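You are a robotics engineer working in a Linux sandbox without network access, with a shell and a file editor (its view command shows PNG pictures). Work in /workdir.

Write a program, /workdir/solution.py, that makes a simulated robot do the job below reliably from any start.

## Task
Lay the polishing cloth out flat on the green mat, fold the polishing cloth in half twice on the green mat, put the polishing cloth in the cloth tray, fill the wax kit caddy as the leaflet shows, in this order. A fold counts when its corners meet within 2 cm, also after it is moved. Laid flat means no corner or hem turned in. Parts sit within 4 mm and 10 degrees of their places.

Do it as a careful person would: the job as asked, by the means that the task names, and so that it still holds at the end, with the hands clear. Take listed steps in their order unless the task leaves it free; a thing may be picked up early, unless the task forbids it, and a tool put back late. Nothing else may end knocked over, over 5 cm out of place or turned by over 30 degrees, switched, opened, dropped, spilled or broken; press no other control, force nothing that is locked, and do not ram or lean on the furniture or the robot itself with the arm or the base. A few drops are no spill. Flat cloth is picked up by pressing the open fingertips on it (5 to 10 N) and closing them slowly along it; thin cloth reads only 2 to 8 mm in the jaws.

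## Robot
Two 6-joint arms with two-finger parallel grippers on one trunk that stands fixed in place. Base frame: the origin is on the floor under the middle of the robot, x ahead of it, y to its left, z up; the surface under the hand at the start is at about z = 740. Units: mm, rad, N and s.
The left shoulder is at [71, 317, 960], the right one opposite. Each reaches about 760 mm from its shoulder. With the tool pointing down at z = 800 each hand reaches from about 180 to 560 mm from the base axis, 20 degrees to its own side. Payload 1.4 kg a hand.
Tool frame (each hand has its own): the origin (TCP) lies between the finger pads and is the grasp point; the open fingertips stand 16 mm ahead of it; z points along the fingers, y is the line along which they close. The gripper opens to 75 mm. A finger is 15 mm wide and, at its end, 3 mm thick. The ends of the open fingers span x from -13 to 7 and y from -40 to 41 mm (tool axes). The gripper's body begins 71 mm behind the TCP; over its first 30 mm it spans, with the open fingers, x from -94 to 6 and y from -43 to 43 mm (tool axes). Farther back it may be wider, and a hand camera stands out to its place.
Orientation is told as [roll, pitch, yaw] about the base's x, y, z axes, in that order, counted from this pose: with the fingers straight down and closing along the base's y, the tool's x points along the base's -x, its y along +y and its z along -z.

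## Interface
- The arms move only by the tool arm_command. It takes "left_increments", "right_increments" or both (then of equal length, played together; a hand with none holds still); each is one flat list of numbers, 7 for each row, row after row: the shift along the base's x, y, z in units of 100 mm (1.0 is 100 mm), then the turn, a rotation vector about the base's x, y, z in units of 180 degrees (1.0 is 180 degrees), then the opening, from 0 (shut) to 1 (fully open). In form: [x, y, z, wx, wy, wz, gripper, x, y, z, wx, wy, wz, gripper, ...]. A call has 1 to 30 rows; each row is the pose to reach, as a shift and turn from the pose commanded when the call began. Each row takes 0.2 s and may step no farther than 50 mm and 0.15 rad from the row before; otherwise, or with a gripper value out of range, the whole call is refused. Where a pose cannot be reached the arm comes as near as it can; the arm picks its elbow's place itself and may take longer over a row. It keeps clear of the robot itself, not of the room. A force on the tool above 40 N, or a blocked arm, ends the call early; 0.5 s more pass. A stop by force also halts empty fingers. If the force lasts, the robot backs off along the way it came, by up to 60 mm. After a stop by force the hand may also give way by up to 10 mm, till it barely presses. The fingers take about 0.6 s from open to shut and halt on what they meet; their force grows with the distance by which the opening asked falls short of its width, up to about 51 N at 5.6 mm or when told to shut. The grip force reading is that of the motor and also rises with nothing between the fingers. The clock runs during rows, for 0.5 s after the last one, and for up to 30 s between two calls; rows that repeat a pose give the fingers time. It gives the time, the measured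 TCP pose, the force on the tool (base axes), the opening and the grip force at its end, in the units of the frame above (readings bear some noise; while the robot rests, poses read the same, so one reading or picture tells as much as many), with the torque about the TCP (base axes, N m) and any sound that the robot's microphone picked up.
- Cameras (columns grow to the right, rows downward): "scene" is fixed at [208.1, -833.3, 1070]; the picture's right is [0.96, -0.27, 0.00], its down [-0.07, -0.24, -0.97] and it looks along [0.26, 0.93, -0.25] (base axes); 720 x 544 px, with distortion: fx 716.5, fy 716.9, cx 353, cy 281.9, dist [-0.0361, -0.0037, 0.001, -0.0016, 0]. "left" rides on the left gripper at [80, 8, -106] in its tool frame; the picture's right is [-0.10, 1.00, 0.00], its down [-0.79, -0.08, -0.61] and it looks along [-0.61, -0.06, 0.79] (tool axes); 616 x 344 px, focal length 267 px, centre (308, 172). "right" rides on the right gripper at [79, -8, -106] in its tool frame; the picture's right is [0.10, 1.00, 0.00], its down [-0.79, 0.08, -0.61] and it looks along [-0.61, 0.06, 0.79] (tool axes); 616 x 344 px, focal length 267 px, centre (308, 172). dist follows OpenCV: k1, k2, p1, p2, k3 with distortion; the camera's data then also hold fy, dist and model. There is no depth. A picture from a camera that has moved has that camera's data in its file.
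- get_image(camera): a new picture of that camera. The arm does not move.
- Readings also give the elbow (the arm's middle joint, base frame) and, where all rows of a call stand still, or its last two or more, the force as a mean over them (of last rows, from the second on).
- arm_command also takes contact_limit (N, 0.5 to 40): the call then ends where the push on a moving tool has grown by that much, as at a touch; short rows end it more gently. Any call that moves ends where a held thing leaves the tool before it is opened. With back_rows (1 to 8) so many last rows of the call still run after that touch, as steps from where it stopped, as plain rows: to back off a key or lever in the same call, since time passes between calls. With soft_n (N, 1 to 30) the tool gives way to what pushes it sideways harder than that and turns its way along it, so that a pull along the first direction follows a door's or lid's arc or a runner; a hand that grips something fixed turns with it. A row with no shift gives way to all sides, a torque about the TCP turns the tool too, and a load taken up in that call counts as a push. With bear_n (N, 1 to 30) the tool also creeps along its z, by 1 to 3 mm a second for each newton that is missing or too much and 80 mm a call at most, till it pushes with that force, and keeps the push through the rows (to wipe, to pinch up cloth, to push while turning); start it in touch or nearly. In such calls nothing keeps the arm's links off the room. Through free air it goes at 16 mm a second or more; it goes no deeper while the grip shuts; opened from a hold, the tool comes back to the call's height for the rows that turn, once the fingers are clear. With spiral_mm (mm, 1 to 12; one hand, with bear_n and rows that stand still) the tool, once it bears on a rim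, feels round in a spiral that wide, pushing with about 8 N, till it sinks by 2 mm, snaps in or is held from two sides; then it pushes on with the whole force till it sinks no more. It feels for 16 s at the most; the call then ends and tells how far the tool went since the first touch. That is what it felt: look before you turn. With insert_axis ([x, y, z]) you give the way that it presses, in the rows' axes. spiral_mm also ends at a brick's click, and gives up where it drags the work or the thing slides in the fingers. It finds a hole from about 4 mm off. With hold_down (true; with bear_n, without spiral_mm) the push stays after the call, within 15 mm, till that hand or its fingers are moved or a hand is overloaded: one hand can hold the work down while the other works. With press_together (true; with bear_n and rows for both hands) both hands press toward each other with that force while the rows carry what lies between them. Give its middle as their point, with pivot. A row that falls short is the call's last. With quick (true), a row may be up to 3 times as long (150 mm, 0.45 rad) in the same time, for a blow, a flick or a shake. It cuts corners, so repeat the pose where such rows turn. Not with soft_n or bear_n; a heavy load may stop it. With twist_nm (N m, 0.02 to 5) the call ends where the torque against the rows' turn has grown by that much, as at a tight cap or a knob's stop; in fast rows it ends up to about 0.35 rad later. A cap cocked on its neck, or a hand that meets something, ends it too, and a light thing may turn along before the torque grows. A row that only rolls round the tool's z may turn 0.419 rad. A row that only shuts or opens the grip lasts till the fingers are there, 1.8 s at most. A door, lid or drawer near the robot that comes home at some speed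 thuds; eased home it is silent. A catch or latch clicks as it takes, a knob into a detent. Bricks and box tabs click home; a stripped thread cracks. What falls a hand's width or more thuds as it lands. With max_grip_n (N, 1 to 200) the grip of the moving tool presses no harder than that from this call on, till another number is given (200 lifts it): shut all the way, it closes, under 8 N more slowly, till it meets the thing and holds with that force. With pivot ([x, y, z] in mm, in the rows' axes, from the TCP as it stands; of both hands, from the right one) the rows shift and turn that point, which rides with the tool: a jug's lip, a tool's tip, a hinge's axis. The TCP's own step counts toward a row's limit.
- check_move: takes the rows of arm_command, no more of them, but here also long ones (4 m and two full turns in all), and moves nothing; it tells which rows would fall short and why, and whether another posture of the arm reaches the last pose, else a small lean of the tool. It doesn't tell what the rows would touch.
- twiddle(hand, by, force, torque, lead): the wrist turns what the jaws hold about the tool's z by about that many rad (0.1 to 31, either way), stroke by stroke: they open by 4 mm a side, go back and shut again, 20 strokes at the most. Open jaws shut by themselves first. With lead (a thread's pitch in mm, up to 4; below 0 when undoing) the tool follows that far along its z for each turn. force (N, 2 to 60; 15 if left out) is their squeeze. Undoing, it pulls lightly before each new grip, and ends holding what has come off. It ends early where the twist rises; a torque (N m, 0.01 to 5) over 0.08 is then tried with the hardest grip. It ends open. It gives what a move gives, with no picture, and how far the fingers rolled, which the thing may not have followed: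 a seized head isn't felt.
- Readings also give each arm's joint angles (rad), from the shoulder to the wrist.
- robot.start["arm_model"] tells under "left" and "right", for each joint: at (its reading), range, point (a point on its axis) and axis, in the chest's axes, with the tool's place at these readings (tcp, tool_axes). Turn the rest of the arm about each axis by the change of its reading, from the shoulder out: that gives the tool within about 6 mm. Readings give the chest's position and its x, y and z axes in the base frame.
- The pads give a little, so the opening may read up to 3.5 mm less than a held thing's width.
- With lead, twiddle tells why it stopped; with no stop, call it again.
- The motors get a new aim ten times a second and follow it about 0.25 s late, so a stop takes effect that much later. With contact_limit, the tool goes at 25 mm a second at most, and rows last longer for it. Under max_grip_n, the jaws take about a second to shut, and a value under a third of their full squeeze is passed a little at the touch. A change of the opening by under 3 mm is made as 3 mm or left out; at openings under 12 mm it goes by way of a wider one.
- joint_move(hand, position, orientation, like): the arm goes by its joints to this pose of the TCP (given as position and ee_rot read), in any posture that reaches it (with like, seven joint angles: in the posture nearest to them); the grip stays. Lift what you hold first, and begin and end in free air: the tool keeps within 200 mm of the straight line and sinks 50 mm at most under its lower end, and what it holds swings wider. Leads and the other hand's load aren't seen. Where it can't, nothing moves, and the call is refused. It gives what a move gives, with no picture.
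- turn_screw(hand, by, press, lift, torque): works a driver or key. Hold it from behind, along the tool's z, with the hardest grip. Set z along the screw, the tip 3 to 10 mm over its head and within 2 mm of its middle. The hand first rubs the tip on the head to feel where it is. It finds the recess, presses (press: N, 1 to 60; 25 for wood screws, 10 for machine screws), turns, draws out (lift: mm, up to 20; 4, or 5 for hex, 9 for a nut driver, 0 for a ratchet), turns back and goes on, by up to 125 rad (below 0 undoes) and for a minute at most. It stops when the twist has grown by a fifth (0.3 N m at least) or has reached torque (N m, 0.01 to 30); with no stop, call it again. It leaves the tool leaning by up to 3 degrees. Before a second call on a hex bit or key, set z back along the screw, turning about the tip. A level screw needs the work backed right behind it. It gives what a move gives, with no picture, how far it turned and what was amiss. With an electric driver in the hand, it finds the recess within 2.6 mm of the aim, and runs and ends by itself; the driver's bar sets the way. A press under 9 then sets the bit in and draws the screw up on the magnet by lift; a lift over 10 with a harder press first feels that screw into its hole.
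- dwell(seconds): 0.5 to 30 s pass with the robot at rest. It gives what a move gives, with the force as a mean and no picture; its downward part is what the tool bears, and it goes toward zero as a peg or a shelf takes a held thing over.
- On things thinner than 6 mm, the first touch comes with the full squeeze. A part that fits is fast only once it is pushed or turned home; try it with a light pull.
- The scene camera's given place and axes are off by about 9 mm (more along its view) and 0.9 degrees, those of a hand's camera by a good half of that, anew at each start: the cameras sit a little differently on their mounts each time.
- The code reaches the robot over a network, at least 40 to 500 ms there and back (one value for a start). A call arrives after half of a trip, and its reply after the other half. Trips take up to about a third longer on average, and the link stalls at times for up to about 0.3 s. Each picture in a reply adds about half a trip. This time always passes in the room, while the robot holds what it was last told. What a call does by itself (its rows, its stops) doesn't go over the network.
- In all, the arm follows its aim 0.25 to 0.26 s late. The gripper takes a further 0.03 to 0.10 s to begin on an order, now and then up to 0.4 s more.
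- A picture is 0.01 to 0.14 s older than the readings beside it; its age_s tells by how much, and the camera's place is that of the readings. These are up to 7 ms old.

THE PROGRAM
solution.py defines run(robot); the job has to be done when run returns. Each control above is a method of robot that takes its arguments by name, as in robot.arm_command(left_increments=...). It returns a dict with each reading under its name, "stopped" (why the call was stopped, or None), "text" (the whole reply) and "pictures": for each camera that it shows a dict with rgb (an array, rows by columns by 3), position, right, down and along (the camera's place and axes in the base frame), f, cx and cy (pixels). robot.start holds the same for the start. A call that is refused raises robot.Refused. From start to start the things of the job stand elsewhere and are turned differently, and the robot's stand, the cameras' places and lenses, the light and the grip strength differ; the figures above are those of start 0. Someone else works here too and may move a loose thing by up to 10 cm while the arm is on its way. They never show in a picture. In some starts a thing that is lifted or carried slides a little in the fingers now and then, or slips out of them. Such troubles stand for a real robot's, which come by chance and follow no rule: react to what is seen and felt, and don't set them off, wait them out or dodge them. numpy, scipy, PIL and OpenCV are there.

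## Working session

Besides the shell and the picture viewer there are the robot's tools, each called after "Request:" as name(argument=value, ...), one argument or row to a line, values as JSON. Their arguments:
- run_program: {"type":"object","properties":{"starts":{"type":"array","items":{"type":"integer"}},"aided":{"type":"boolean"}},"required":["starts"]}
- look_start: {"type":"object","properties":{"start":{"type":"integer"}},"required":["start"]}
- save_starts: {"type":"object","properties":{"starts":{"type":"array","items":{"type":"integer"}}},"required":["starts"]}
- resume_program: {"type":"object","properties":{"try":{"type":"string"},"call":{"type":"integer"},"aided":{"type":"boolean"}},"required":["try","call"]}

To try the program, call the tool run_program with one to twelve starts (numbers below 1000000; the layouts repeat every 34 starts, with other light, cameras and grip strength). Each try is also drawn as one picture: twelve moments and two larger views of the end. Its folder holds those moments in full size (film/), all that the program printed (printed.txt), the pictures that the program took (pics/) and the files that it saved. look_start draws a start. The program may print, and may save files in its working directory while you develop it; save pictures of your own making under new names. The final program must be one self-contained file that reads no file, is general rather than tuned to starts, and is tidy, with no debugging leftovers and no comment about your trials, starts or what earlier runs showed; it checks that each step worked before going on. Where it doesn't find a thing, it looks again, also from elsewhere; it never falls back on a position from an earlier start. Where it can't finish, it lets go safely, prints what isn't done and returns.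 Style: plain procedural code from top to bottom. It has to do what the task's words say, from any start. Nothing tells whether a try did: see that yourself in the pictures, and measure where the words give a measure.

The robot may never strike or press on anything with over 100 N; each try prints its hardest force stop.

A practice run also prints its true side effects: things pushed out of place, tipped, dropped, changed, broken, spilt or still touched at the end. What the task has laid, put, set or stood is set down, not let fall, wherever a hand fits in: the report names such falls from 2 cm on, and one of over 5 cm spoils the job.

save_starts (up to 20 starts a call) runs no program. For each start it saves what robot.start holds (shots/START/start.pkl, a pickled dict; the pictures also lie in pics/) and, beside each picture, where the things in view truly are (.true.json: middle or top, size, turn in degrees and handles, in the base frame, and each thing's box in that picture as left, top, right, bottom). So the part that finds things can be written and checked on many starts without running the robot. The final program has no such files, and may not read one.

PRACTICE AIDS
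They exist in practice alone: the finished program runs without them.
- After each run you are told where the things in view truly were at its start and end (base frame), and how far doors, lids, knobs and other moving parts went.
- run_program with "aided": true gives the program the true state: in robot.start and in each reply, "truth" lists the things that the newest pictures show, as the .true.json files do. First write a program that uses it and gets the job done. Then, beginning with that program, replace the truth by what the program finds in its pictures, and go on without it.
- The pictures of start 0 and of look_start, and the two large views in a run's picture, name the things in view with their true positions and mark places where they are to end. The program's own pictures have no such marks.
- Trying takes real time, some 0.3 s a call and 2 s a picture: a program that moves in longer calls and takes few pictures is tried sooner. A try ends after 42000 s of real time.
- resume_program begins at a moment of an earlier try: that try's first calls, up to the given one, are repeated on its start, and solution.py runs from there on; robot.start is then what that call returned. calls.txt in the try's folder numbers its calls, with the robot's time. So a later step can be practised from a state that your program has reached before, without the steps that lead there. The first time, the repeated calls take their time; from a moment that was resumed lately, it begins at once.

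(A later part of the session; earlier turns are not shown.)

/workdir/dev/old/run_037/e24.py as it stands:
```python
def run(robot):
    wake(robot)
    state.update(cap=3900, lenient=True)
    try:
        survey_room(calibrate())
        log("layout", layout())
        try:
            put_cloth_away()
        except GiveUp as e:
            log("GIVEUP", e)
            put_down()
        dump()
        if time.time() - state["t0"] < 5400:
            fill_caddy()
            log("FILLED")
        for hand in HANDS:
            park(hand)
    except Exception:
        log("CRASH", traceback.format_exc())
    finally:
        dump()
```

```bash
cd /workdir; ls; wc -l src/*.py; ls runs | tail -14
```

```text
__pycache__
dev
pics
runs
shots
solution.py
src
start0
view
   255 src/p1_model.py
   414 src/p2_motion.py
   358 src/p3_sight.py
   159 src/p4_cloth_sight.py
   501 src/p5_cloth.py
   411 src/p6_fold.py
   418 src/p7_kit_sight.py
   369 src/p8_kit.py
    82 src/p9_job.py
    57 src/x_dev.py
     3 src/x_layouts.py
    12 src/x_resume.py
  3039 total
037_start32
037_start6
038_start136
038_start137
038_start139
038_start142
038_start147
038_start148
038_start152
038_start154
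038_start162
038_start163
038_start165
038_start169
```

```bash
cd /workdir; cat src/p6_fold.py
```

```text
# ---------------------------------------------------------------- folding and stowing the cloth

PUSH_BACK, BITE, REGRIP, DRAG = 16.0, 5.5, 28.0, 16.0  # Lengths across the once folded cloth, from its hems on.
STRIP, PACKET = (368, 156, 0.465), (200, 170, 0.225)  # Greatest length and width, and least share of the area.


def is_folded(outline, most_length, most_width, least_share):
    """Whether an outline is as small and as full as that of a cloth whose corners meet."""
    corners = fit_rectangle(outline)
    long, wide = length(corners[1:3] - corners[:2])
    log("FOLDED", "%.1f x %.1f" % (long, wide), "share %.3f" % share_of(outline))  #DEV
    if state.get("lenient") and long < most_length + 14 and wide < most_width + 16 and share_of(outline) > least_share - 0.03:  #DEV
        return True  #DEV
    return long < most_length and wide < most_width and share_of(outline) > least_share


def frame_of(outline, near=None):
    """The middle of a nearly oblong outline, and its axis that lies nearest to a way or to the mat's x."""
    corners = fit_rectangle(outline)
    sides = unit(np.roll(corners, -1, 0) - corners)
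    return corners.mean(0), sides[np.argmax(sides @ (mat_way(0) if near is None else near))]


def border(outline, point, way):
    """Where a ray from a point inside leaves the outline."""
    along, aside = (outline - point) @ way, np.abs((outline - point) @ across(way))
    return point + way * np.mean(along[np.argsort(aside + 1000 * (along < 0))[:10]])


def edge_shift(hand, point, inward, aside=np.arange(-44, 45, 4)):
    """How far inward from a point the hand's own camera sees the cloth begin."""
    view, steps = look(hand), np.arange(-30, 30, 0.5)
    view["tag"] = "edge"  #DEV
    points = at_height(point + steps[:, None] * inward + aside[:, None, None] * across(inward), MAT_Z + 1)
    colours, seen = sample(view["soft"], np.clip(project(view, points), -9, 9999)), sees(view, points)
    rows, first = np.arange(len(points)), np.argmax(seen & (colours[..., 0] > 1.3 * colours[..., 1]), 1)
    shifts = steps[first[(first > 5) & seen[rows, first - 5]]]
    log("EDGE", hand, shifts)  #DEV
    return np.median(shifts) if len(shifts) > 2 else 0.0


def bite_of(hand, plan, edge, inward):
    """How far inside an edge of the cloth the hand's camera sees the pressing fingertips."""
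    place, axes = tool_pose(hand)
    tips = place + axes @ plan["axes"].T @ (at_height(plan["point"], MAT_Z + 2.5) - plan["place"])
    bite = (tips[:2] - edge) @ inward - edge_shift(hand, edge, inward)
    log("BITE", hand, bite, "aside", (tips[:2] - edge) @ across(inward))  #DEV
    return bite


def press_at_edge(hand, plan, edge, inward, bite):
    """Press with the fingertips that far inside an edge, guided by the hand's camera. Gives the plan as corrected, or None."""
    plan = shifted(plan, edge + bite * inward - plan["point"])
    miss = 0.0
    if not state["push"][hand].any():
        if not hover(hand, plan):
            return None
        miss = -edge_shift(hand, edge, inward)
    for share in (1.0, 0.8, 0.7):
        plan = shifted(plan, -share * miss * inward)
        if not press({hand: plan}, PINCH_PUSH, 99):
            return None
        miss = bite_of(hand, plan, edge, inward) - bite
        if abs(miss) < 1 + bite / 4:
            break
    return dict(plan, bite=bite + miss)


def shifted(plan, shift):
    return dict(plan, place=plan["place"] + at_height(shift, 0), point=plan["point"] + shift)


def crosswise_pair(hem, crease):
    """Pinches at both ends of a folded strip's short middle line, with both cameras toward the crease; or None.

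    The hand at the hem pinches upright, and then leans outward and drags the strip to make room for the other.
    The left hand is preferred for that, as the wrists then have less to turn on the way to the tray.
    """
    inward, pairs = unit(crease - hem), []

    def options(hand, point, changes, opening):
        return [plan for plan in pinch_options(hand, point, bearing(inward) + np.pi / 2, changes, (), opening, True) if plan["axes"][:2, 0] @ inward > 0]

    for outer in HANDS:
        first = min(options(outer, hem + BITE * inward, leeway(0), WIDE_RIDGE), key=lambda plan: abs(plan["tilt"] - 3 * DEG), default=None)
        pair = first and best_pair({outer: options(outer, hem + (REGRIP - DRAG) * inward, leeway(0), 20.0),
                                    OTHER[outer]: options(OTHER[outer], crease - (DRAG + 12) * inward, leeway(7.5), 70.0)}, 200)
        if pair:
            pairs.append(dict(pair, outer=outer, first=first, cost=pair["cost"] + 2 * abs(first["tilt"] - 3 * DEG) + (outer == "right")))
    return min(pairs, key=lambda pair: pair["cost"], default=None)


def forward(way):
    """A way or its opposite, whichever leads away from the robot."""
    return way * np.sign(way[0])


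def strip_places():
    """Places on the mat for the once folded cloth, with the way from its hems to its crease and a cost; the cheapest first."""
    places = []
    for degrees in (140, -140, 128, -128, 154, -154, 116, -116, 167, -167, 180):
        way = heading(degrees * DEG)
        room = np.maximum(MAT_HALF + 3 - np.abs(way) * SHORT / 4 - np.abs(across(way)) * LONG / 2, 0)
        xs, ys = (np.r_[np.linspace(-half, half, 1 + int(half // 16)), np.outer((-1, 1), half + np.array(beyond)).ravel()]
                  for half, beyond in zip(room, ((15, 40, 60), (40,))))
        for place in np.transpose(combinations(xs, ys)):
            overhang, start = np.abs(place) - room, np.abs(place - 160 * way) + 165 * np.abs(across(way)) - MAT_HALF - 5
            places.append((np.maximum(overhang, 0).sum() / 25 + np.maximum(start, 0).sum() / 300, from_local("mat", place), mat_way(degrees * DEG)))
    return sorted(places, key=lambda place: place[0])


def strip_place():
    """The middle of the once folded cloth, and the way across it, at which both hands can best work on it."""
    best = (np.inf, None, None)
    for cost, middle, way in strip_places():
        pair = cost + 1.2 < best[0] and crosswise_pair(middle - SHORT / 4 * way, middle + SHORT / 4 * way)
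        if not pair or cost + pair["cost"] + 0.2 > best[0]:
            continue
        laying = {hand: pinch_options(hand, middle + (SHORT / 4 - 15) * way + side * (LONG / 2 - 16) * across(forward(way)), bearing(way), leeway(15))
                  for hand, side in zip(HANDS, (1, -1))}
        if not all(laying.values()):
            continue
        shifts = [within_reach({hand: at_height(plans[0]["point"] - behind * way, MAT_Z + height) for hand, plans in laying.items()},
                               {hand: plans[0]["axes"] for hand, plans in laying.items()}, way, most)
                  for behind, height, most in ((235, 170, 60), (120, 90, 20), (65, 46, 20))]
        if None not in shifts:
            cost += pair["cost"] + 0.4 * sum(plans[0]["cost"] for plans in laying.values()) + np.abs(shifts).sum() / 60
            best = min(best, (cost, middle, way), key=lambda option: option[0])
    if best[1] is None:
        raise GiveUp("there is no place to fold the cloth")
    log("ACT strip", best[0])  #DEV
    return best[1:]


def fold_lengthwise(outline, place, way):
    """Pinch both ends of the long middle line, so that the halves hang side by side, and lay them down at a place."""
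    middle, ahead = frame_of(outline)
    turning, options, ends = wrapped(bearing(forward(way)) - bearing(ahead)), {}, {}
    for hand, sign in zip(HANDS, (1, -1)):
        inside = middle + sign * (LONG / 2 - 28) * across(ahead)
        point = (border(outline, inside, ahead) + border(outline, inside, -ahead)) / 2
        point = border(outline, point, sign * across(ahead)) - sign * 16 * across(ahead)
        ends[hand] = place + (SHORT / 4 - 20) * way + sign * (LONG / 2 - 14) * across(forward(way))
        options[hand] = pinch_options(hand, point, bearing(ahead), leeway(15), [(ends[hand], turning)], 46.0)
    pair = best_pair(options)
    if pair is None:
        return False
    axes = {hand: tool_turn(plan["yaw"] + turning) for hand, plan in pair["plans"].items()}
    log("ACT fold", pair["cost"], to_local("mat", place), bearing(way) / DEG)  #DEV
    held = pinch(pair["plans"], within=2.2) and lift_and_lay(laying_stops(ends, axes, way, SHORT / 2 - 22, 115, ((67, 30), (9, 26), (0, 5))), axes)
    if held:
        let_go(opening=24.0)
    return held


def towed(start, way):
    """Points for a hand that tows the folded cloth from a start into the tray, and how far the cloth has turned at each."""
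    centre, share = state["fixtures"]["tray"][0][:2], np.linspace(0, 1, 41)[1:, None]
    end = centre + 75 * unit(centre - start)
    for _ in range(4):
        points = (1 - share) ** 2 * start + 2 * share * (1 - share) * (start + 45 * way) + share ** 2 * end
        tail, ways = start - 120 * way, []
        for point in points:
            ways.append(unit(point - tail))
            tail = point - 120 * ways[-1]
        end = centre + 82 * ways[-1]
    return points, wrapped(bearing(np.array(ways)) - bearing(way))


def towing_plan(ridge, way):
    """How the right hand can take the folded cloth's standing crease, lean forward with it and tow it to the tray; or None."""
    plans = pinch_options("right", ridge, bearing(way), leeway(0), (), 44.0, True)
    if not plans:
        return None
    index, lean = combinations(np.arange(len(plans)), np.array([50, 45, 40, 35, 30, 20]) * DEG)
    axes = spun(lean[:, None] * np.cross(UP, at_height(way, 0))) @ np.array([plan["axes"] for plan in plans])[index]
    ends = at_height(ridge + 28 * way, MAT_Z + 11) - TIP_AHEAD * axes[..., 2]
    q = np.array([motor_angles("right", ends - back * axes[..., 2], axes) for back in (0, 55)])
    points, turning = towed(ridge + 38 * way, way)
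    end, last = at_height(points[-1], MAT_Z + 30), turn(2, turning[-1]) @ axes
    there, spins = motor_angles("right", end, last), leaning("right", end, last)[:, 2]
    cost = np.array([plan["cost"] for plan in plans])[index] + 3 * (50 * DEG - lean) + 3 * np.clip(-slack(there), 0, 0.5)
    cost[np.abs(spins - leaning("right", ends, axes)[:, 2]) > 2.6] = np.inf
    cost[(slack(q).min(0) < 0.01) | (clearance("right", q, 30.0, ("arm",)).min(0) < 1)] = np.inf
    cost += np.abs(spins) >= MOST_SPIN
    best = np.argmin(cost)
    return {"cost": cost[best], "upright": plans[index[best]], "leaning": dict(plans[index[best]], place=ends[best], axes=axes[best]),
            "lean": lean[best], "there": slack(there[best]), "turning": turning[-1],  #DEV
            } if np.isfinite(cost[best]) else None


def second_lay(plans, inward, span, holder):
    """Where and which way the hands can best lay down the twice folded cloth: their last places and axes, and the way."""
    places, best = [], (np.inf,)
    for degrees, x, y in itertools.product(np.arange(-195, 16, 15), (0, -35, 35, -70, 70), (0, -35, 35, -70, 70, 105)):
        way = mat_way(degrees * DEG)
        end, line = from_local("mat", (x, y)) + 85 * way, across(way) * np.sign(across(way) @ inward)
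        turning = wrapped(bearing(line) - bearing(inward))
        corners = end + np.array([[20, 75], [20, -75], [-160, 75], [-160, -75], [-230, 60], [-230, -60]]) @ [way, line]
        if np.all(np.abs(to_local("mat", corners)) < MAT_HALF - np.array([3, 3, 3, 3, -10, -10])[:, None]):
            places.append((0.3 * abs(turning) + 0.5 * ((degrees + 90) * DEG) ** 2 + length((x, y)) / 300, end, way, line, turning))
    for cost, end, way, line, turning in sorted(places, key=lambda place: place[0]):
        if cost + 0.3 > best[0]:
            break
        ends = {holder: end + span / 2 * line, OTHER[holder]: end - span / 2 * line}
        axes, q = {hand: tool_turn(plan["yaw"] + turning, plan["tilt"]) for hand, plan in plans.items()}, {}
        for hand in HANDS:
            points = at_height(ends[hand] - np.outer([-5, 120, 245], way), MAT_Z + TIP_AHEAD + np.array([5, 89, 175]))
            leanings = leaning(hand, points, axes[hand])
            options, costs = tilted_postures(hand, points, leanings)
            costs[np.abs(leanings[:, 2]) >= MOST_SPIN] += np.array([np.inf, 1, 1])[np.abs(leanings[:, 2]) >= MOST_SPIN, None]
            q[hand], cost = options[np.arange(3), np.argmin(costs, 1)], cost + costs.min(1) @ (1, 0.3, 0.3)
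        cost += np.nan_to_num(np.maximum(22 - arms_gap("left", q["left"], q["right"]), 0)) @ (1, 0.5, 0.5) / 50
        towing = cost + 0.3 < best[0] and towing_plan(end, way)
        if towing and cost + towing["cost"] < best[0]:
            best = (cost + towing["cost"], ends, axes, way)
    if len(best) == 1:
        raise GiveUp("there is no place to lay down the folded cloth")
    log("ACT lay2", best[0], to_local("mat", sum(best[1].values()) / 2), bearing(best[3]) / DEG)  #DEV
    return best[1:]


def strip_frame(outline, way):
    """The middles of a folded strip's hems and of its crease, and the way from those to this."""
    middle, inward = frame_of(outline, way)
    middle = (border(outline, middle - 40 * inward, across(inward)) + border(outline, middle - 40 * inward, -across(inward))) / 2
    return border(outline, middle, -inward), border(outline, middle, inward), inward


def close_round(hand, plan, height):
    """Lower the open jaws round a standing ridge, clear of the flat cloth beside it, and shut them."""
    state["holding"][hand] = plan
    slide(hand, plan["place"] + height * UP, plan["axes"], 12)
    settle([hand])
    look(hand)["tag"] = "around"  #DEV
    return pick_up({hand: plan}, 2.0, 0.0)


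def ridge_end(hand, edge, inward):
    """The top of the arch that a standing ridge makes in an edge of the cloth, as a hand sees it from outside."""
    edge = edge + edge_shift(hand, edge, inward, np.r_[-75:-44:5, 45:76:5]) * inward
    view = look(hand)
    view["tag"] = "arch"  #DEV
    aside, heights = np.arange(-20, 20.1, 0.5), np.arange(3, 70, 0.5)
    points = at_height(edge + np.tile(aside[:, None, None], (1, len(heights), 1)) * across(inward), MAT_Z + heights)
    red, green, _ = np.moveaxis(sample(view["soft"], np.clip(project(view, points), -9, 9999)), -1, 0)
    cloth = (red > 1.25 * green) & (red > 35)
    arch = np.where(cloth.any(1), np.argmax(cloth, 1), 0)
    top = np.nonzero(arch >= arch.max() - 8)[0]
    log("ACT arch", aside[top].mean(), heights[arch.max()])  #DEV
    return at_height(edge + aside[top].mean() * across(inward), MAT_Z + heights[arch.max()])


def raise_hems(hand, plan, hem, inward):
    """Gather a ridge in both hems of the strip. Gives the point of the hems' edge at which it stands, or None.

    A pinch takes one layer only, so the upper hem is pushed back first; it then rides on the lower one's ridge.
    """
    plan = press_at_edge(hand, plan, hem, inward, 15.0)
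    if not plan:
        return None
    hem, shift = plan["point"] - 15 * inward, PUSH_BACK + 4
    for passes in (2, 1, 1):
        slide_pressing({hand: shift * inward}, passes)
        shift = min(PUSH_BACK + 1 + plan["bite"] - bite_of(hand, plan, hem, inward), 9)
        if shift < 3.5:
            break
    ease_off([hand])
    plan = press_at_edge(hand, plan, hem, inward, BITE)
    return plan["point"] - BITE * inward if plan and pick_up({hand: plan}, 4.0) else None


def fold_crosswise(outline, way):
    """Raise a ridge along the strip's short middle line, hang the strip by both its ends, and lay it down sideways.

    Gives the middle of the new crease, the way in which the cloth was laid, and the way toward its hems; or None.
    """
    hem, crease, inward = strip_frame(outline, way)
    pair = crosswise_pair(hem, crease)
    if pair is None:
        return None
    plans, outer, holder = pair["plans"], pair["outer"], OTHER[pair["outer"]]
    log("ACT fold2", outer, pair["cost"], [(hand[0], int(plan["change"] / DEG), int(plan["yaw"] / DEG), int(plan["tilt"] / DEG)) for hand, plan in [*pair["plans"].items(), ("first", pair["first"])]])  #DEV
    park(holder)
    hem = raise_hems(outer, pair["first"], hem, inward)
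    if hem is None:
        return None
    cloth_truth("hem")  #DEV
    plan = shifted(dict(plans[outer], opening=34.0), hem + REGRIP * inward - plans[outer]["point"])
    play({}, {outer: np.array([10.0, 20, plan["opening"]])})
    slide(outer, goal_pose(outer)[0] + 24 * UP, step=12)
    slide(outer, plan["place"] + 28 * UP - 12 * at_height(plan["axes"][:2, 2], 0), plan["axes"], 14)
    if not close_round(outer, plan, 7.0):
        return None
    cloth_truth("again")  #DEV
    carry({outer: [plan["place"] + at_height(-DRAG * inward, 24)]}, 5)
    cloth_truth("dragged")  #DEV
    look(outer)["tag"] = "dragged"  #DEV
    crease = hem + (SHORT / 2 - DRAG) * inward
    plan = shifted(dict(plans[holder], opening=50.0), crease - 12 * inward - plans[holder]["point"])
    if not hover(holder, plan):
        return None
    apex = ridge_end(holder, crease, -inward)
    if apex[2] < MAT_Z + 14 or not close_round(holder, shifted(plan, apex[:2] - crease), max(apex[2] - MAT_Z - 14, 6)):
        return None
    cloth_truth("rim")  #DEV
    span = length((goal_pose("left")[0] - goal_pose("right")[0])[:2]) + 2
    log("ACT span", span)  #DEV
    ends, axes, way = second_lay(plans, inward, span, holder)
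    if not lift_and_lay(laying_stops(ends, axes, way, LONG / 2 - 22, 90, ((75, 32), (48, 12), (0, 9))), axes):
        return None
    ridge = sum(goal_pose(hand)[0] + TIP_AHEAD * goal_pose(hand)[1][:, 2] for hand in HANDS)[:2] / 2
    let_go(opening=20.0)
    return ridge, way, unit(ends[outer] - ends[holder])


def take_crease(plans, way):
    """Shut the right hand round the folded cloth's crease, lower after each miss. Gives the leaning pose to go on to, or None."""
    upright = plans["upright"]
    for height in (10.0, 6.0, 3.0):
        if not hover("right", upright):
            break
        edge = upright["point"] + 15 * way
        upright = shifted(upright, edge - (edge_shift("right", edge, -way, np.arange(-20, 21, 4)) + 11) * way - upright["point"])
        log("ACT crease", height, (upright["point"] - plans["upright"]["point"]) @ way)  #DEV
        if close_round("right", upright, height):
            return shifted(plans["leaning"], upright["point"] - plans["upright"]["point"])
        let_go()
    return None


def iron_corner(corner, outward):
    """Lay down the top corner of the folded cloth, which may stand up: skim outward over it with shut fingers, and press it."""
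    outline = survey("left", corner, 70, 250)[0]
    if outline is None:
        return
    corner = outline[np.argmax(outline @ outward - 1000 * (length(outline - corner) > 70))]
    plan = next((plan for plan in pinch_options("left", corner - 22 * outward, 0.0, leeway(90)[::2], opening=0.0)), None)
    log("ACT iron", to_local("mat", corner), plan and (int(plan["yaw"] / DEG), int(plan["tilt"] / DEG)))  #DEV
    if plan is None or not hover("left", shifted(plan, -28 * outward)):
        return
    slide("left", goal_pose("left")[0] - 28 * UP, step=14)
    press({"left": plan}, BRUSH_PUSH, 5.0)
    slide_pressing({"left": 9 * outward}, 2)
    ease_off(["left"])
    cloth_truth("combed")  #DEV
    press({"left": shifted(plan, 15 * outward)}, BRUSH_PUSH, 5.0)
    let_go(["left"], 0.0)
    survey("left", corner, 70, 250)  #DEV
    park("left")


def draw_even(ridge, way, outward):
    """Draw the folded cloth a little by its crease, leaning forward, so that all layers reach equally far; iron it and let go.

    Gives the plan by which the crease can be taken again, or None.
    """
    plans = towing_plan(ridge, way)
    park("left")
    plan = plans and take_crease(plans, way)
    if not plan:
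        return None
    log("ACT even", plans["upright"]["tilt"] / DEG, plans["lean"] / DEG, plans["there"], plans["turning"] / DEG)  #DEV
    cloth_truth("taken")  #DEV
    slide("right", plan["place"], plan["axes"], 4)
    look("right")["tag"] = "drawn"  #DEV
    cloth_truth("drawn")  #DEV
    iron_corner(ridge - 145 * way + 75 * outward, unit(outward - way))
    play({}, {"right": np.array([8.0, 16, 22])})
    slide("right", plan["place"] - 55 * plan["axes"][:, 2] + 4 * UP, plan["axes"], 12, rest=5)
    look("right")["tag"] = "clear"  #DEV
    cloth_truth("clear")  #DEV
    return plan


def stow(ridge, way, outward):
    """Even out the folded cloth, take it by its last crease and tow it over the rim into the tray, so that its layers stay together."""
    plan = draw_even(ridge, way, outward)
    if plan is None:
        return False
    slide("right", plan["place"] + 3 * UP, plan["axes"], 10, grip=30.0)
    settle(["right"])
    look("right")["tag"] = "around"  #DEV
    if not pick_up({"right": plan}, 4.0, 0.0):
        return False
    cloth_truth("taken")  #DEV
    points, turning = towed(plan["place"][:2], way)
    axes, run = turn(2, turning) @ plan["axes"], np.r_[0, np.cumsum(length(np.diff(points, axis=0)))]
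    fingers = at_height(points[-1], MAT_Z) + hand_points(22.0) @ axes[-1].T
    low = next((z for z in range(22, 38, 3) if wall_distance(fingers + z * UP, state["fixtures"]["tray"]).min() > 1), 38)
    points = at_height(points, MAT_Z + np.minimum(np.minimum(36 + 1.3 * run, 96), low + 1.1 * (run[-1] - run)))
    log("ACT stow", low, bearing(turn(2, turning[-1])[:2, :2] @ way) / DEG)  #DEV
    carry({"right": points[:22]}, 14, {"right": axes[21]}, ("tray",))
    cloth_truth("lifted")  #DEV
    held = carry({"right": points[22:]}, 14, {"right": axes[-1]}, ("tray",)) and holds()
    cloth_truth("held")  #DEV
    look("right")["tag"] = "held"  #DEV
    if held:
        let_go(opening=22.0, ignore=("tray",))
    return held


def lies_in_tray():
    """Whether the cloth is still folded and has the tray all round it."""
    outline, views = survey_cloth_at_tray()
    if outline is None:
        return False
    ring = at_height(outline + 6 * outward_of(outline), MAT_Z + 2)
    blue = np.concatenate([sample(colour_shares(view)["blue"], np.clip(project(view, ring), -9, 9999))[sees(view, ring)] for view in views])
    log("RING", "%.2f" % blue.mean(), to_local("mat", outline.mean(0)), outline.mean(0) - state["fixtures"]["tray"][0][:2])  #DEV
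    return is_folded(outline, *PACKET) and (blue.mean() > 0.8 or length(outline.mean(0) - state["fixtures"]["tray"][0][:2]) < 30 and blue.mean() > 0.5)
```

```bash
cd /workdir; cat dev/e24.py; cat src/p9_job.py
```

```text
def run(robot):
    wake(robot)
    state.update(cap=3000, lenient=True)
    try:
        survey_room(calibrate())
        log("layout", layout())
        try:
            put_cloth_away()
        except GiveUp as e:
            log("GIVEUP", e)
            put_down()
        dump()
        if time.time() - state["t0"] < 6300:
            fill_caddy()
            log("FILLED")
        for hand in HANDS:
            park(hand)
    except Exception:
        log("CRASH", traceback.format_exc())
    finally:
        dump()
# ---------------------------------------------------------------- the job

PATIENCE = 3000.0  # After so many seconds the cloth is not begun on again.


def attempt(step, *arguments):
    """Run a step on the cloth and leave the cloth lying, whatever comes of it. Gives the step's result, or None."""
    try:
        result = step(*arguments)
    except (GiveUp, ValueError, IndexError):
        log("TROUBLE", traceback.format_exc())  #DEV
        result = None
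    put_down()
    log("DONE", step.__name__, bool(result))  #DEV
    return result


def smoothed():
    """Pull a nearly flat cloth taut, and again while that helps. Gives its outline and tips."""
    (outline, tips), least = survey_cloth(), 0.75
    for _ in range(4):
        share = share_of(outline)
        if share < least or lies_flat(outline, 5) or not attempt(pull_taut, outline):
            break
        (outline, tips), least = survey_cloth(), min(share + 0.03, 0.94)
    return outline, tips


def lay_flat():
    """Open up the cloth till it lies flat on the mat. Gives its outline."""
    for _ in range(12):
        outline, tips = smoothed()
        if lies_flat(outline, 20):
            log("FLAT")  #DEV
            return outline
        if state["reading"]["time_s"] > PATIENCE:
            break
        if time.time() - state["t0"] > state.get("cap", 1e9):  #DEV
            break  #DEV
        attempt(open_up, outline, tips)
    raise GiveUp("the cloth could not be laid flat")


def put_cloth_away():
    """Lay the cloth flat, fold it twice and put it in the tray. Where a step comes out badly, begin again."""
    place, way = strip_place()
    for _ in range(8):
        if not attempt(fold_lengthwise, lay_flat(), place, way):
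            continue
        outline = survey_cloth()[0]
        crease = is_folded(outline, *STRIP) and attempt(fold_crosswise, outline, way)
        if not (crease and is_folded(survey_cloth()[0], *PACKET)):
            continue
        survey_tray()
        if attempt(stow, *crease) and lies_in_tray():
            log("STOWED")  #DEV
            return
    raise GiveUp("the cloth could not be folded and put in the tray")


def let_go_of_all():
    """Set down what the hands hold, where they are, and draw them clear."""
    put_down()
    if state["load"]:
        place = goal_pose("left")[0]
        slide("left", at_height(place, TABLE_Z + 40), step=5, contact_limit=10)
        release_part(state["carried"], place, goal_pose("left")[1])


def run(robot):
    wake(robot)
    left_to_do = ["lay the cloth flat, fold it twice and put it in the tray", "fill the caddy"]
    try:
        survey_room(calibrate())
        put_cloth_away()
        left_to_do.pop(0)
        fill_caddy()
    except GiveUp as trouble:
        print("Stopped, as %s. Not done: %s." % (trouble, "; ".join(left_to_do)))
        let_go_of_all()
    for hand in HANDS:
        park(hand)
```

```bash
cd /workdir; grep -n -E "ACT fold2|ACT strip|BITE|EDGE|PINCHED|ACT arch|DONE fold|FOLDED" runs/038_start137/log.txt | cut -c1-220 | head -50; echo; grep -n -E "ACT fold2|ACT strip|BITE|PINCHED|ACT arch|DONE fold|FOLDED" runs/038_start148/log.txt | cut -c1-200 | head -50
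```

```text
74:  65.3   209 ACT strip 5.0044070016288735
93: 105.4   335 PINCHED [('right', 6.5, -29, -10, 0)]
121: 145.1   581 PINCHED [('right', 2.7, 0, 142, -8)]
147: 183.2   799 PINCHED [('left', 2.5, 0, -67, 12)]
185: 232.1  1021 PINCHED [('left', 2.5, 7, -65, 24)]
202: 252.3  1151 PINCHED [('right', 2.4, 0, 36, 32)]
231: 291.0  1445 PINCHED [('left', 2.4, 0, -79, 20)]
303: 351.7  1722 PINCHED [('left', 2.5, 0, -89, 28), ('right', 2.4, 0, -89, 0)]
322: 370.2  1877 DONE fold_lengthwise True
332: 382.0  1903 FOLDED 362.1 x 154.2 share 0.470
333: 382.0  1903 ACT fold2 left 1.9095282323935587 [('l', 0, 64, -32), ('r', 0, 64, 40), ('f', 0, 64, -16)]
337: 389.6  1919 EDGE left [ 0.   0.   0.   0.  -0.5 -0.5 -0.5 -1.  -1.  -1.  -1.  -1.  -1.  -1.  -1.5 -1.5 -1.5]
344: 393.8  1937 EDGE left [-0.5 -1.  -1.  -1.5 -1.5 -2.  -2.5 -2.5 -2.5 -2.5 -2.5 -2.5 -2.5 -2. ]
345: 393.8  1937 BITE left 15.085562439122471 aside -1.6946042451072132
350: 396.5  1963 EDGE left [16.5 16.  15.5 14.5 14.  13.  12.5 12.5 12.  12.  12.  12.5 12.5]
351: 396.5  1963 BITE left 22.53111296437548 aside 0.04352139341994319
355: 396.5  1967 EDGE left [16.5 16.  15.5 14.5 13.5 13.  12.5 12.5 12.  12.  12.  12.5 12.5]
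356: 396.5  1967 BITE left 22.53111296437548 aside 0.04352139341994319
360: 396.5  1971 EDGE left [16.5 16.  15.5 14.5 14.  13.  12.5 12.5 12.  12.  12.5 12.5 12.5]
361: 396.5  1971 BITE left 22.53111296437548 aside 0.04352139341994319
369: 404.2  2009 EDGE left [13.5 12.  12.  11.5 11.5 11.  11.  10.5 10.  10.   9.5  9.5  9.   9.   6.5]
370: 404.2  2009 BITE left -5.617083265256317 aside -3.7320518996114473
377: 409.0  2028 EDGE left [14.  13.5 13.  12.5 11.5 11.5 11.5 11.  11.  11.  10.5 10.5 10.5]
378: 409.0  2028 BITE left 3.749969294171045 aside -3.7933648238100046
382: 414.7  2064 PINCHED [('left', 2.4, 0, 64, -16)]
393: 425.6  2105 PINCHED [('left', 2.1, 0, 64, -32)]
400: 431.7  2140 EDGE right [12.5 12.5 12.5 12.  12.  12.5 12.5  8.   8.   7.5  7.   6.5  5.5  5. ]
402: 431.7  2141 ACT arch 0.0 3.0
406: 435.8  2154 DONE fold_crosswise False
430: 462.9  2238 PINCHED [('right', 1.5, 0, 294, 12)]
457: 506.7  2416 PINCHED [('right', 2.4, 0, 78, 12)]
482: 542.2  2608 PINCHED [('left', 3.1, 0, -90, 4)]
517: 593.0  2899 PINCHED [('left', 2.2, 14, -81, 36)]
534: 621.9  3145 PINCHED [('right', 2.5, 0, 33, 28)]
563: 650.3  3397 PINCHED [('left', 2.4, 7, -78, 20)]
675: 742.7  3861 PINCHED [('left', 2.5, 0, -89, 20), ('right', 2.5, 0, -89, 0)]
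694: 759.9  4031 DONE fold_lengthwise True
704: 771.2  4061 FOLDED 362.6 x 154.4 share 0.478
705: 771.2  4061 ACT fold2 left 1.9148558662783959 [('l', 0, 66, -36), ('r', 0, 66, 32), ('f', 0, 66, -8)]
709: 778.7  4079 EDGE left [-1.5 -1.  -1.  -1.  -1.  -1.  -1.5 -1.5 -1.5 -1.5 -1.5 -1.5 -1.5 -1.  -1.5 -1.  -1.5]
716: 783.3  4099 EDGE left [ 1.   1.   0.5  0.  -0.5 -0.5 -0.5 -1.  -1.  -1.  -1.  -0.5 -0.5]
717: 783.3  4099 BITE left 11.567696277618602 aside -0.4419730250761534
722: 784.8  4114 EDGE left [13.5 13.  12.5 12.5 12.5 12.5 12.  12.  12.  12.  12.  12.5 12.5]
723: 784.8  4114 BITE left 13.41827701130411 aside -0.0938518860716941
727: 784.8  4119 EDGE left [13.5 13.  12.5 12.5 12.5 12.5 12.  12.  12.  12.  12.  12.5 12.5]
728: 784.8  4119 BITE left 13.41827701130411 aside -0.0938518860716941
732: 784.8  4123 EDGE left [13.  13.  12.5 12.5 12.5 12.5 12.5 12.  12.  12.  12.  12.5 12.5]
733: 784.8  4123 BITE left 13.41827701130411 aside -0.0938518860716941
742: 793.1  4185 EDGE left [9.5 9.  9.  8.5 7.5 6.5 5.5 5.5 5.5 6.  6.5 6.5 7.  6.5]
743: 793.1  4185 BITE left -1.7271128906527924 aside -3.7521471614830313

59:  47.1   176 ACT strip 2.102508809474506
76:  84.6   315 PINCHED [('right', 2.7, -29, 11, 0)]
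105: 140.1   681 PINCHED [('right', 2.7, 0, 138, 0)]
130: 179.2  1023 PINCHED [('left', 2.2, 0, -53, 0)]
165: 221.2  1270 PINCHED [('left', 2.4, 0, -70, 4)]
182: 242.4  1402 PINCHED [('right', 2.4, -7, 38, 24)]
211: 288.6  1676 PINCHED [('left', 2.4, 0, -77, 0)]
275: 344.1  1964 PINCHED [('left', 2.6, -7, -96, 0), ('right', 2.6, 0, -88, 0)]
294: 366.3  2113 DONE fold_lengthwise True
304: 377.8  2133 FOLDED 361.9 x 154.0 share 0.495
305: 377.8  2133 ACT fold2 left 1.4720249207527316 [('l', 0, 66, -28), ('r', 0, 66, 40), ('f', 0, 66, -4)]
317: 393.0  2166 BITE left 14.185425162316061 aside -3.1553588320025043
322: 395.0  2181 BITE left 29.441198507533095 aside -2.1190401875785905
331: 402.5  2219 BITE left 1.8574979323251206 aside -1.1672506039360584
338: 406.9  2241 BITE left 4.910554040662528 aside -2.5187649296170482
342: 412.7  2291 PINCHED [('left', 2.2, 0, 66, -4)]
354: 426.9  2349 PINCHED [('left', 2.4, 0, 66, -28)]
363: 433.8  2385 ACT arch 0.0 3.0
367: 437.9  2395 DONE fold_crosswise False
388: 464.3  2472 PINCHED [('right', 2.4, 0, 298, 12)]
416: 518.8  2748 PINCHED [('right', 2.4, 0, 137, 0)]
442: 558.9  3067 PINCHED [('left', 2.4, 0, -41, 0)]
475: 600.1  3336 PINCHED [('right', 2.6, -7, 39, 0)]
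491: 621.7  3516 PINCHED [('left', 2.4, 0, -70, 8)]
520: 671.0  3933 PINCHED [('right', 2.4, 0, 55, 0)]
627: 767.8  4544 PINCHED [('left', 2.6, -14, -103, 0), ('right', 2.6, 0, -88, 0)]
646: 790.8  4716 DONE fold_lengthwise True
656: 802.2  4737 FOLDED 368.9 x 152.5 share 0.493
657: 802.2  4737 ACT fold2 left 1.4588664142291745 [('l', 0, 65, -28), ('r', 0, 65, 40), ('f', 0, 65, -4)]
669: 817.4  4780 BITE left 12.922721993046911 aside -2.7618960457423607
674: 819.4  4800 BITE left 30.738441500568463 aside -0.9819607112855541
685: 828.9  4859 BITE left 1.7670408497743297 aside -1.975672845354512
693: 834.4  4897 BITE left 4.621379903111955 aside -1.7982956712375138
697: 840.3  4946 PINCHED [('left', 1.9, 0, 65, -4)]
709: 853.7  5015 PINCHED [('left', 2.4, 0, 65, -28)]
718: 860.5  5071 ACT arch 0.0 3.0
722: 864.1  5081 DONE fold_crosswise False
```

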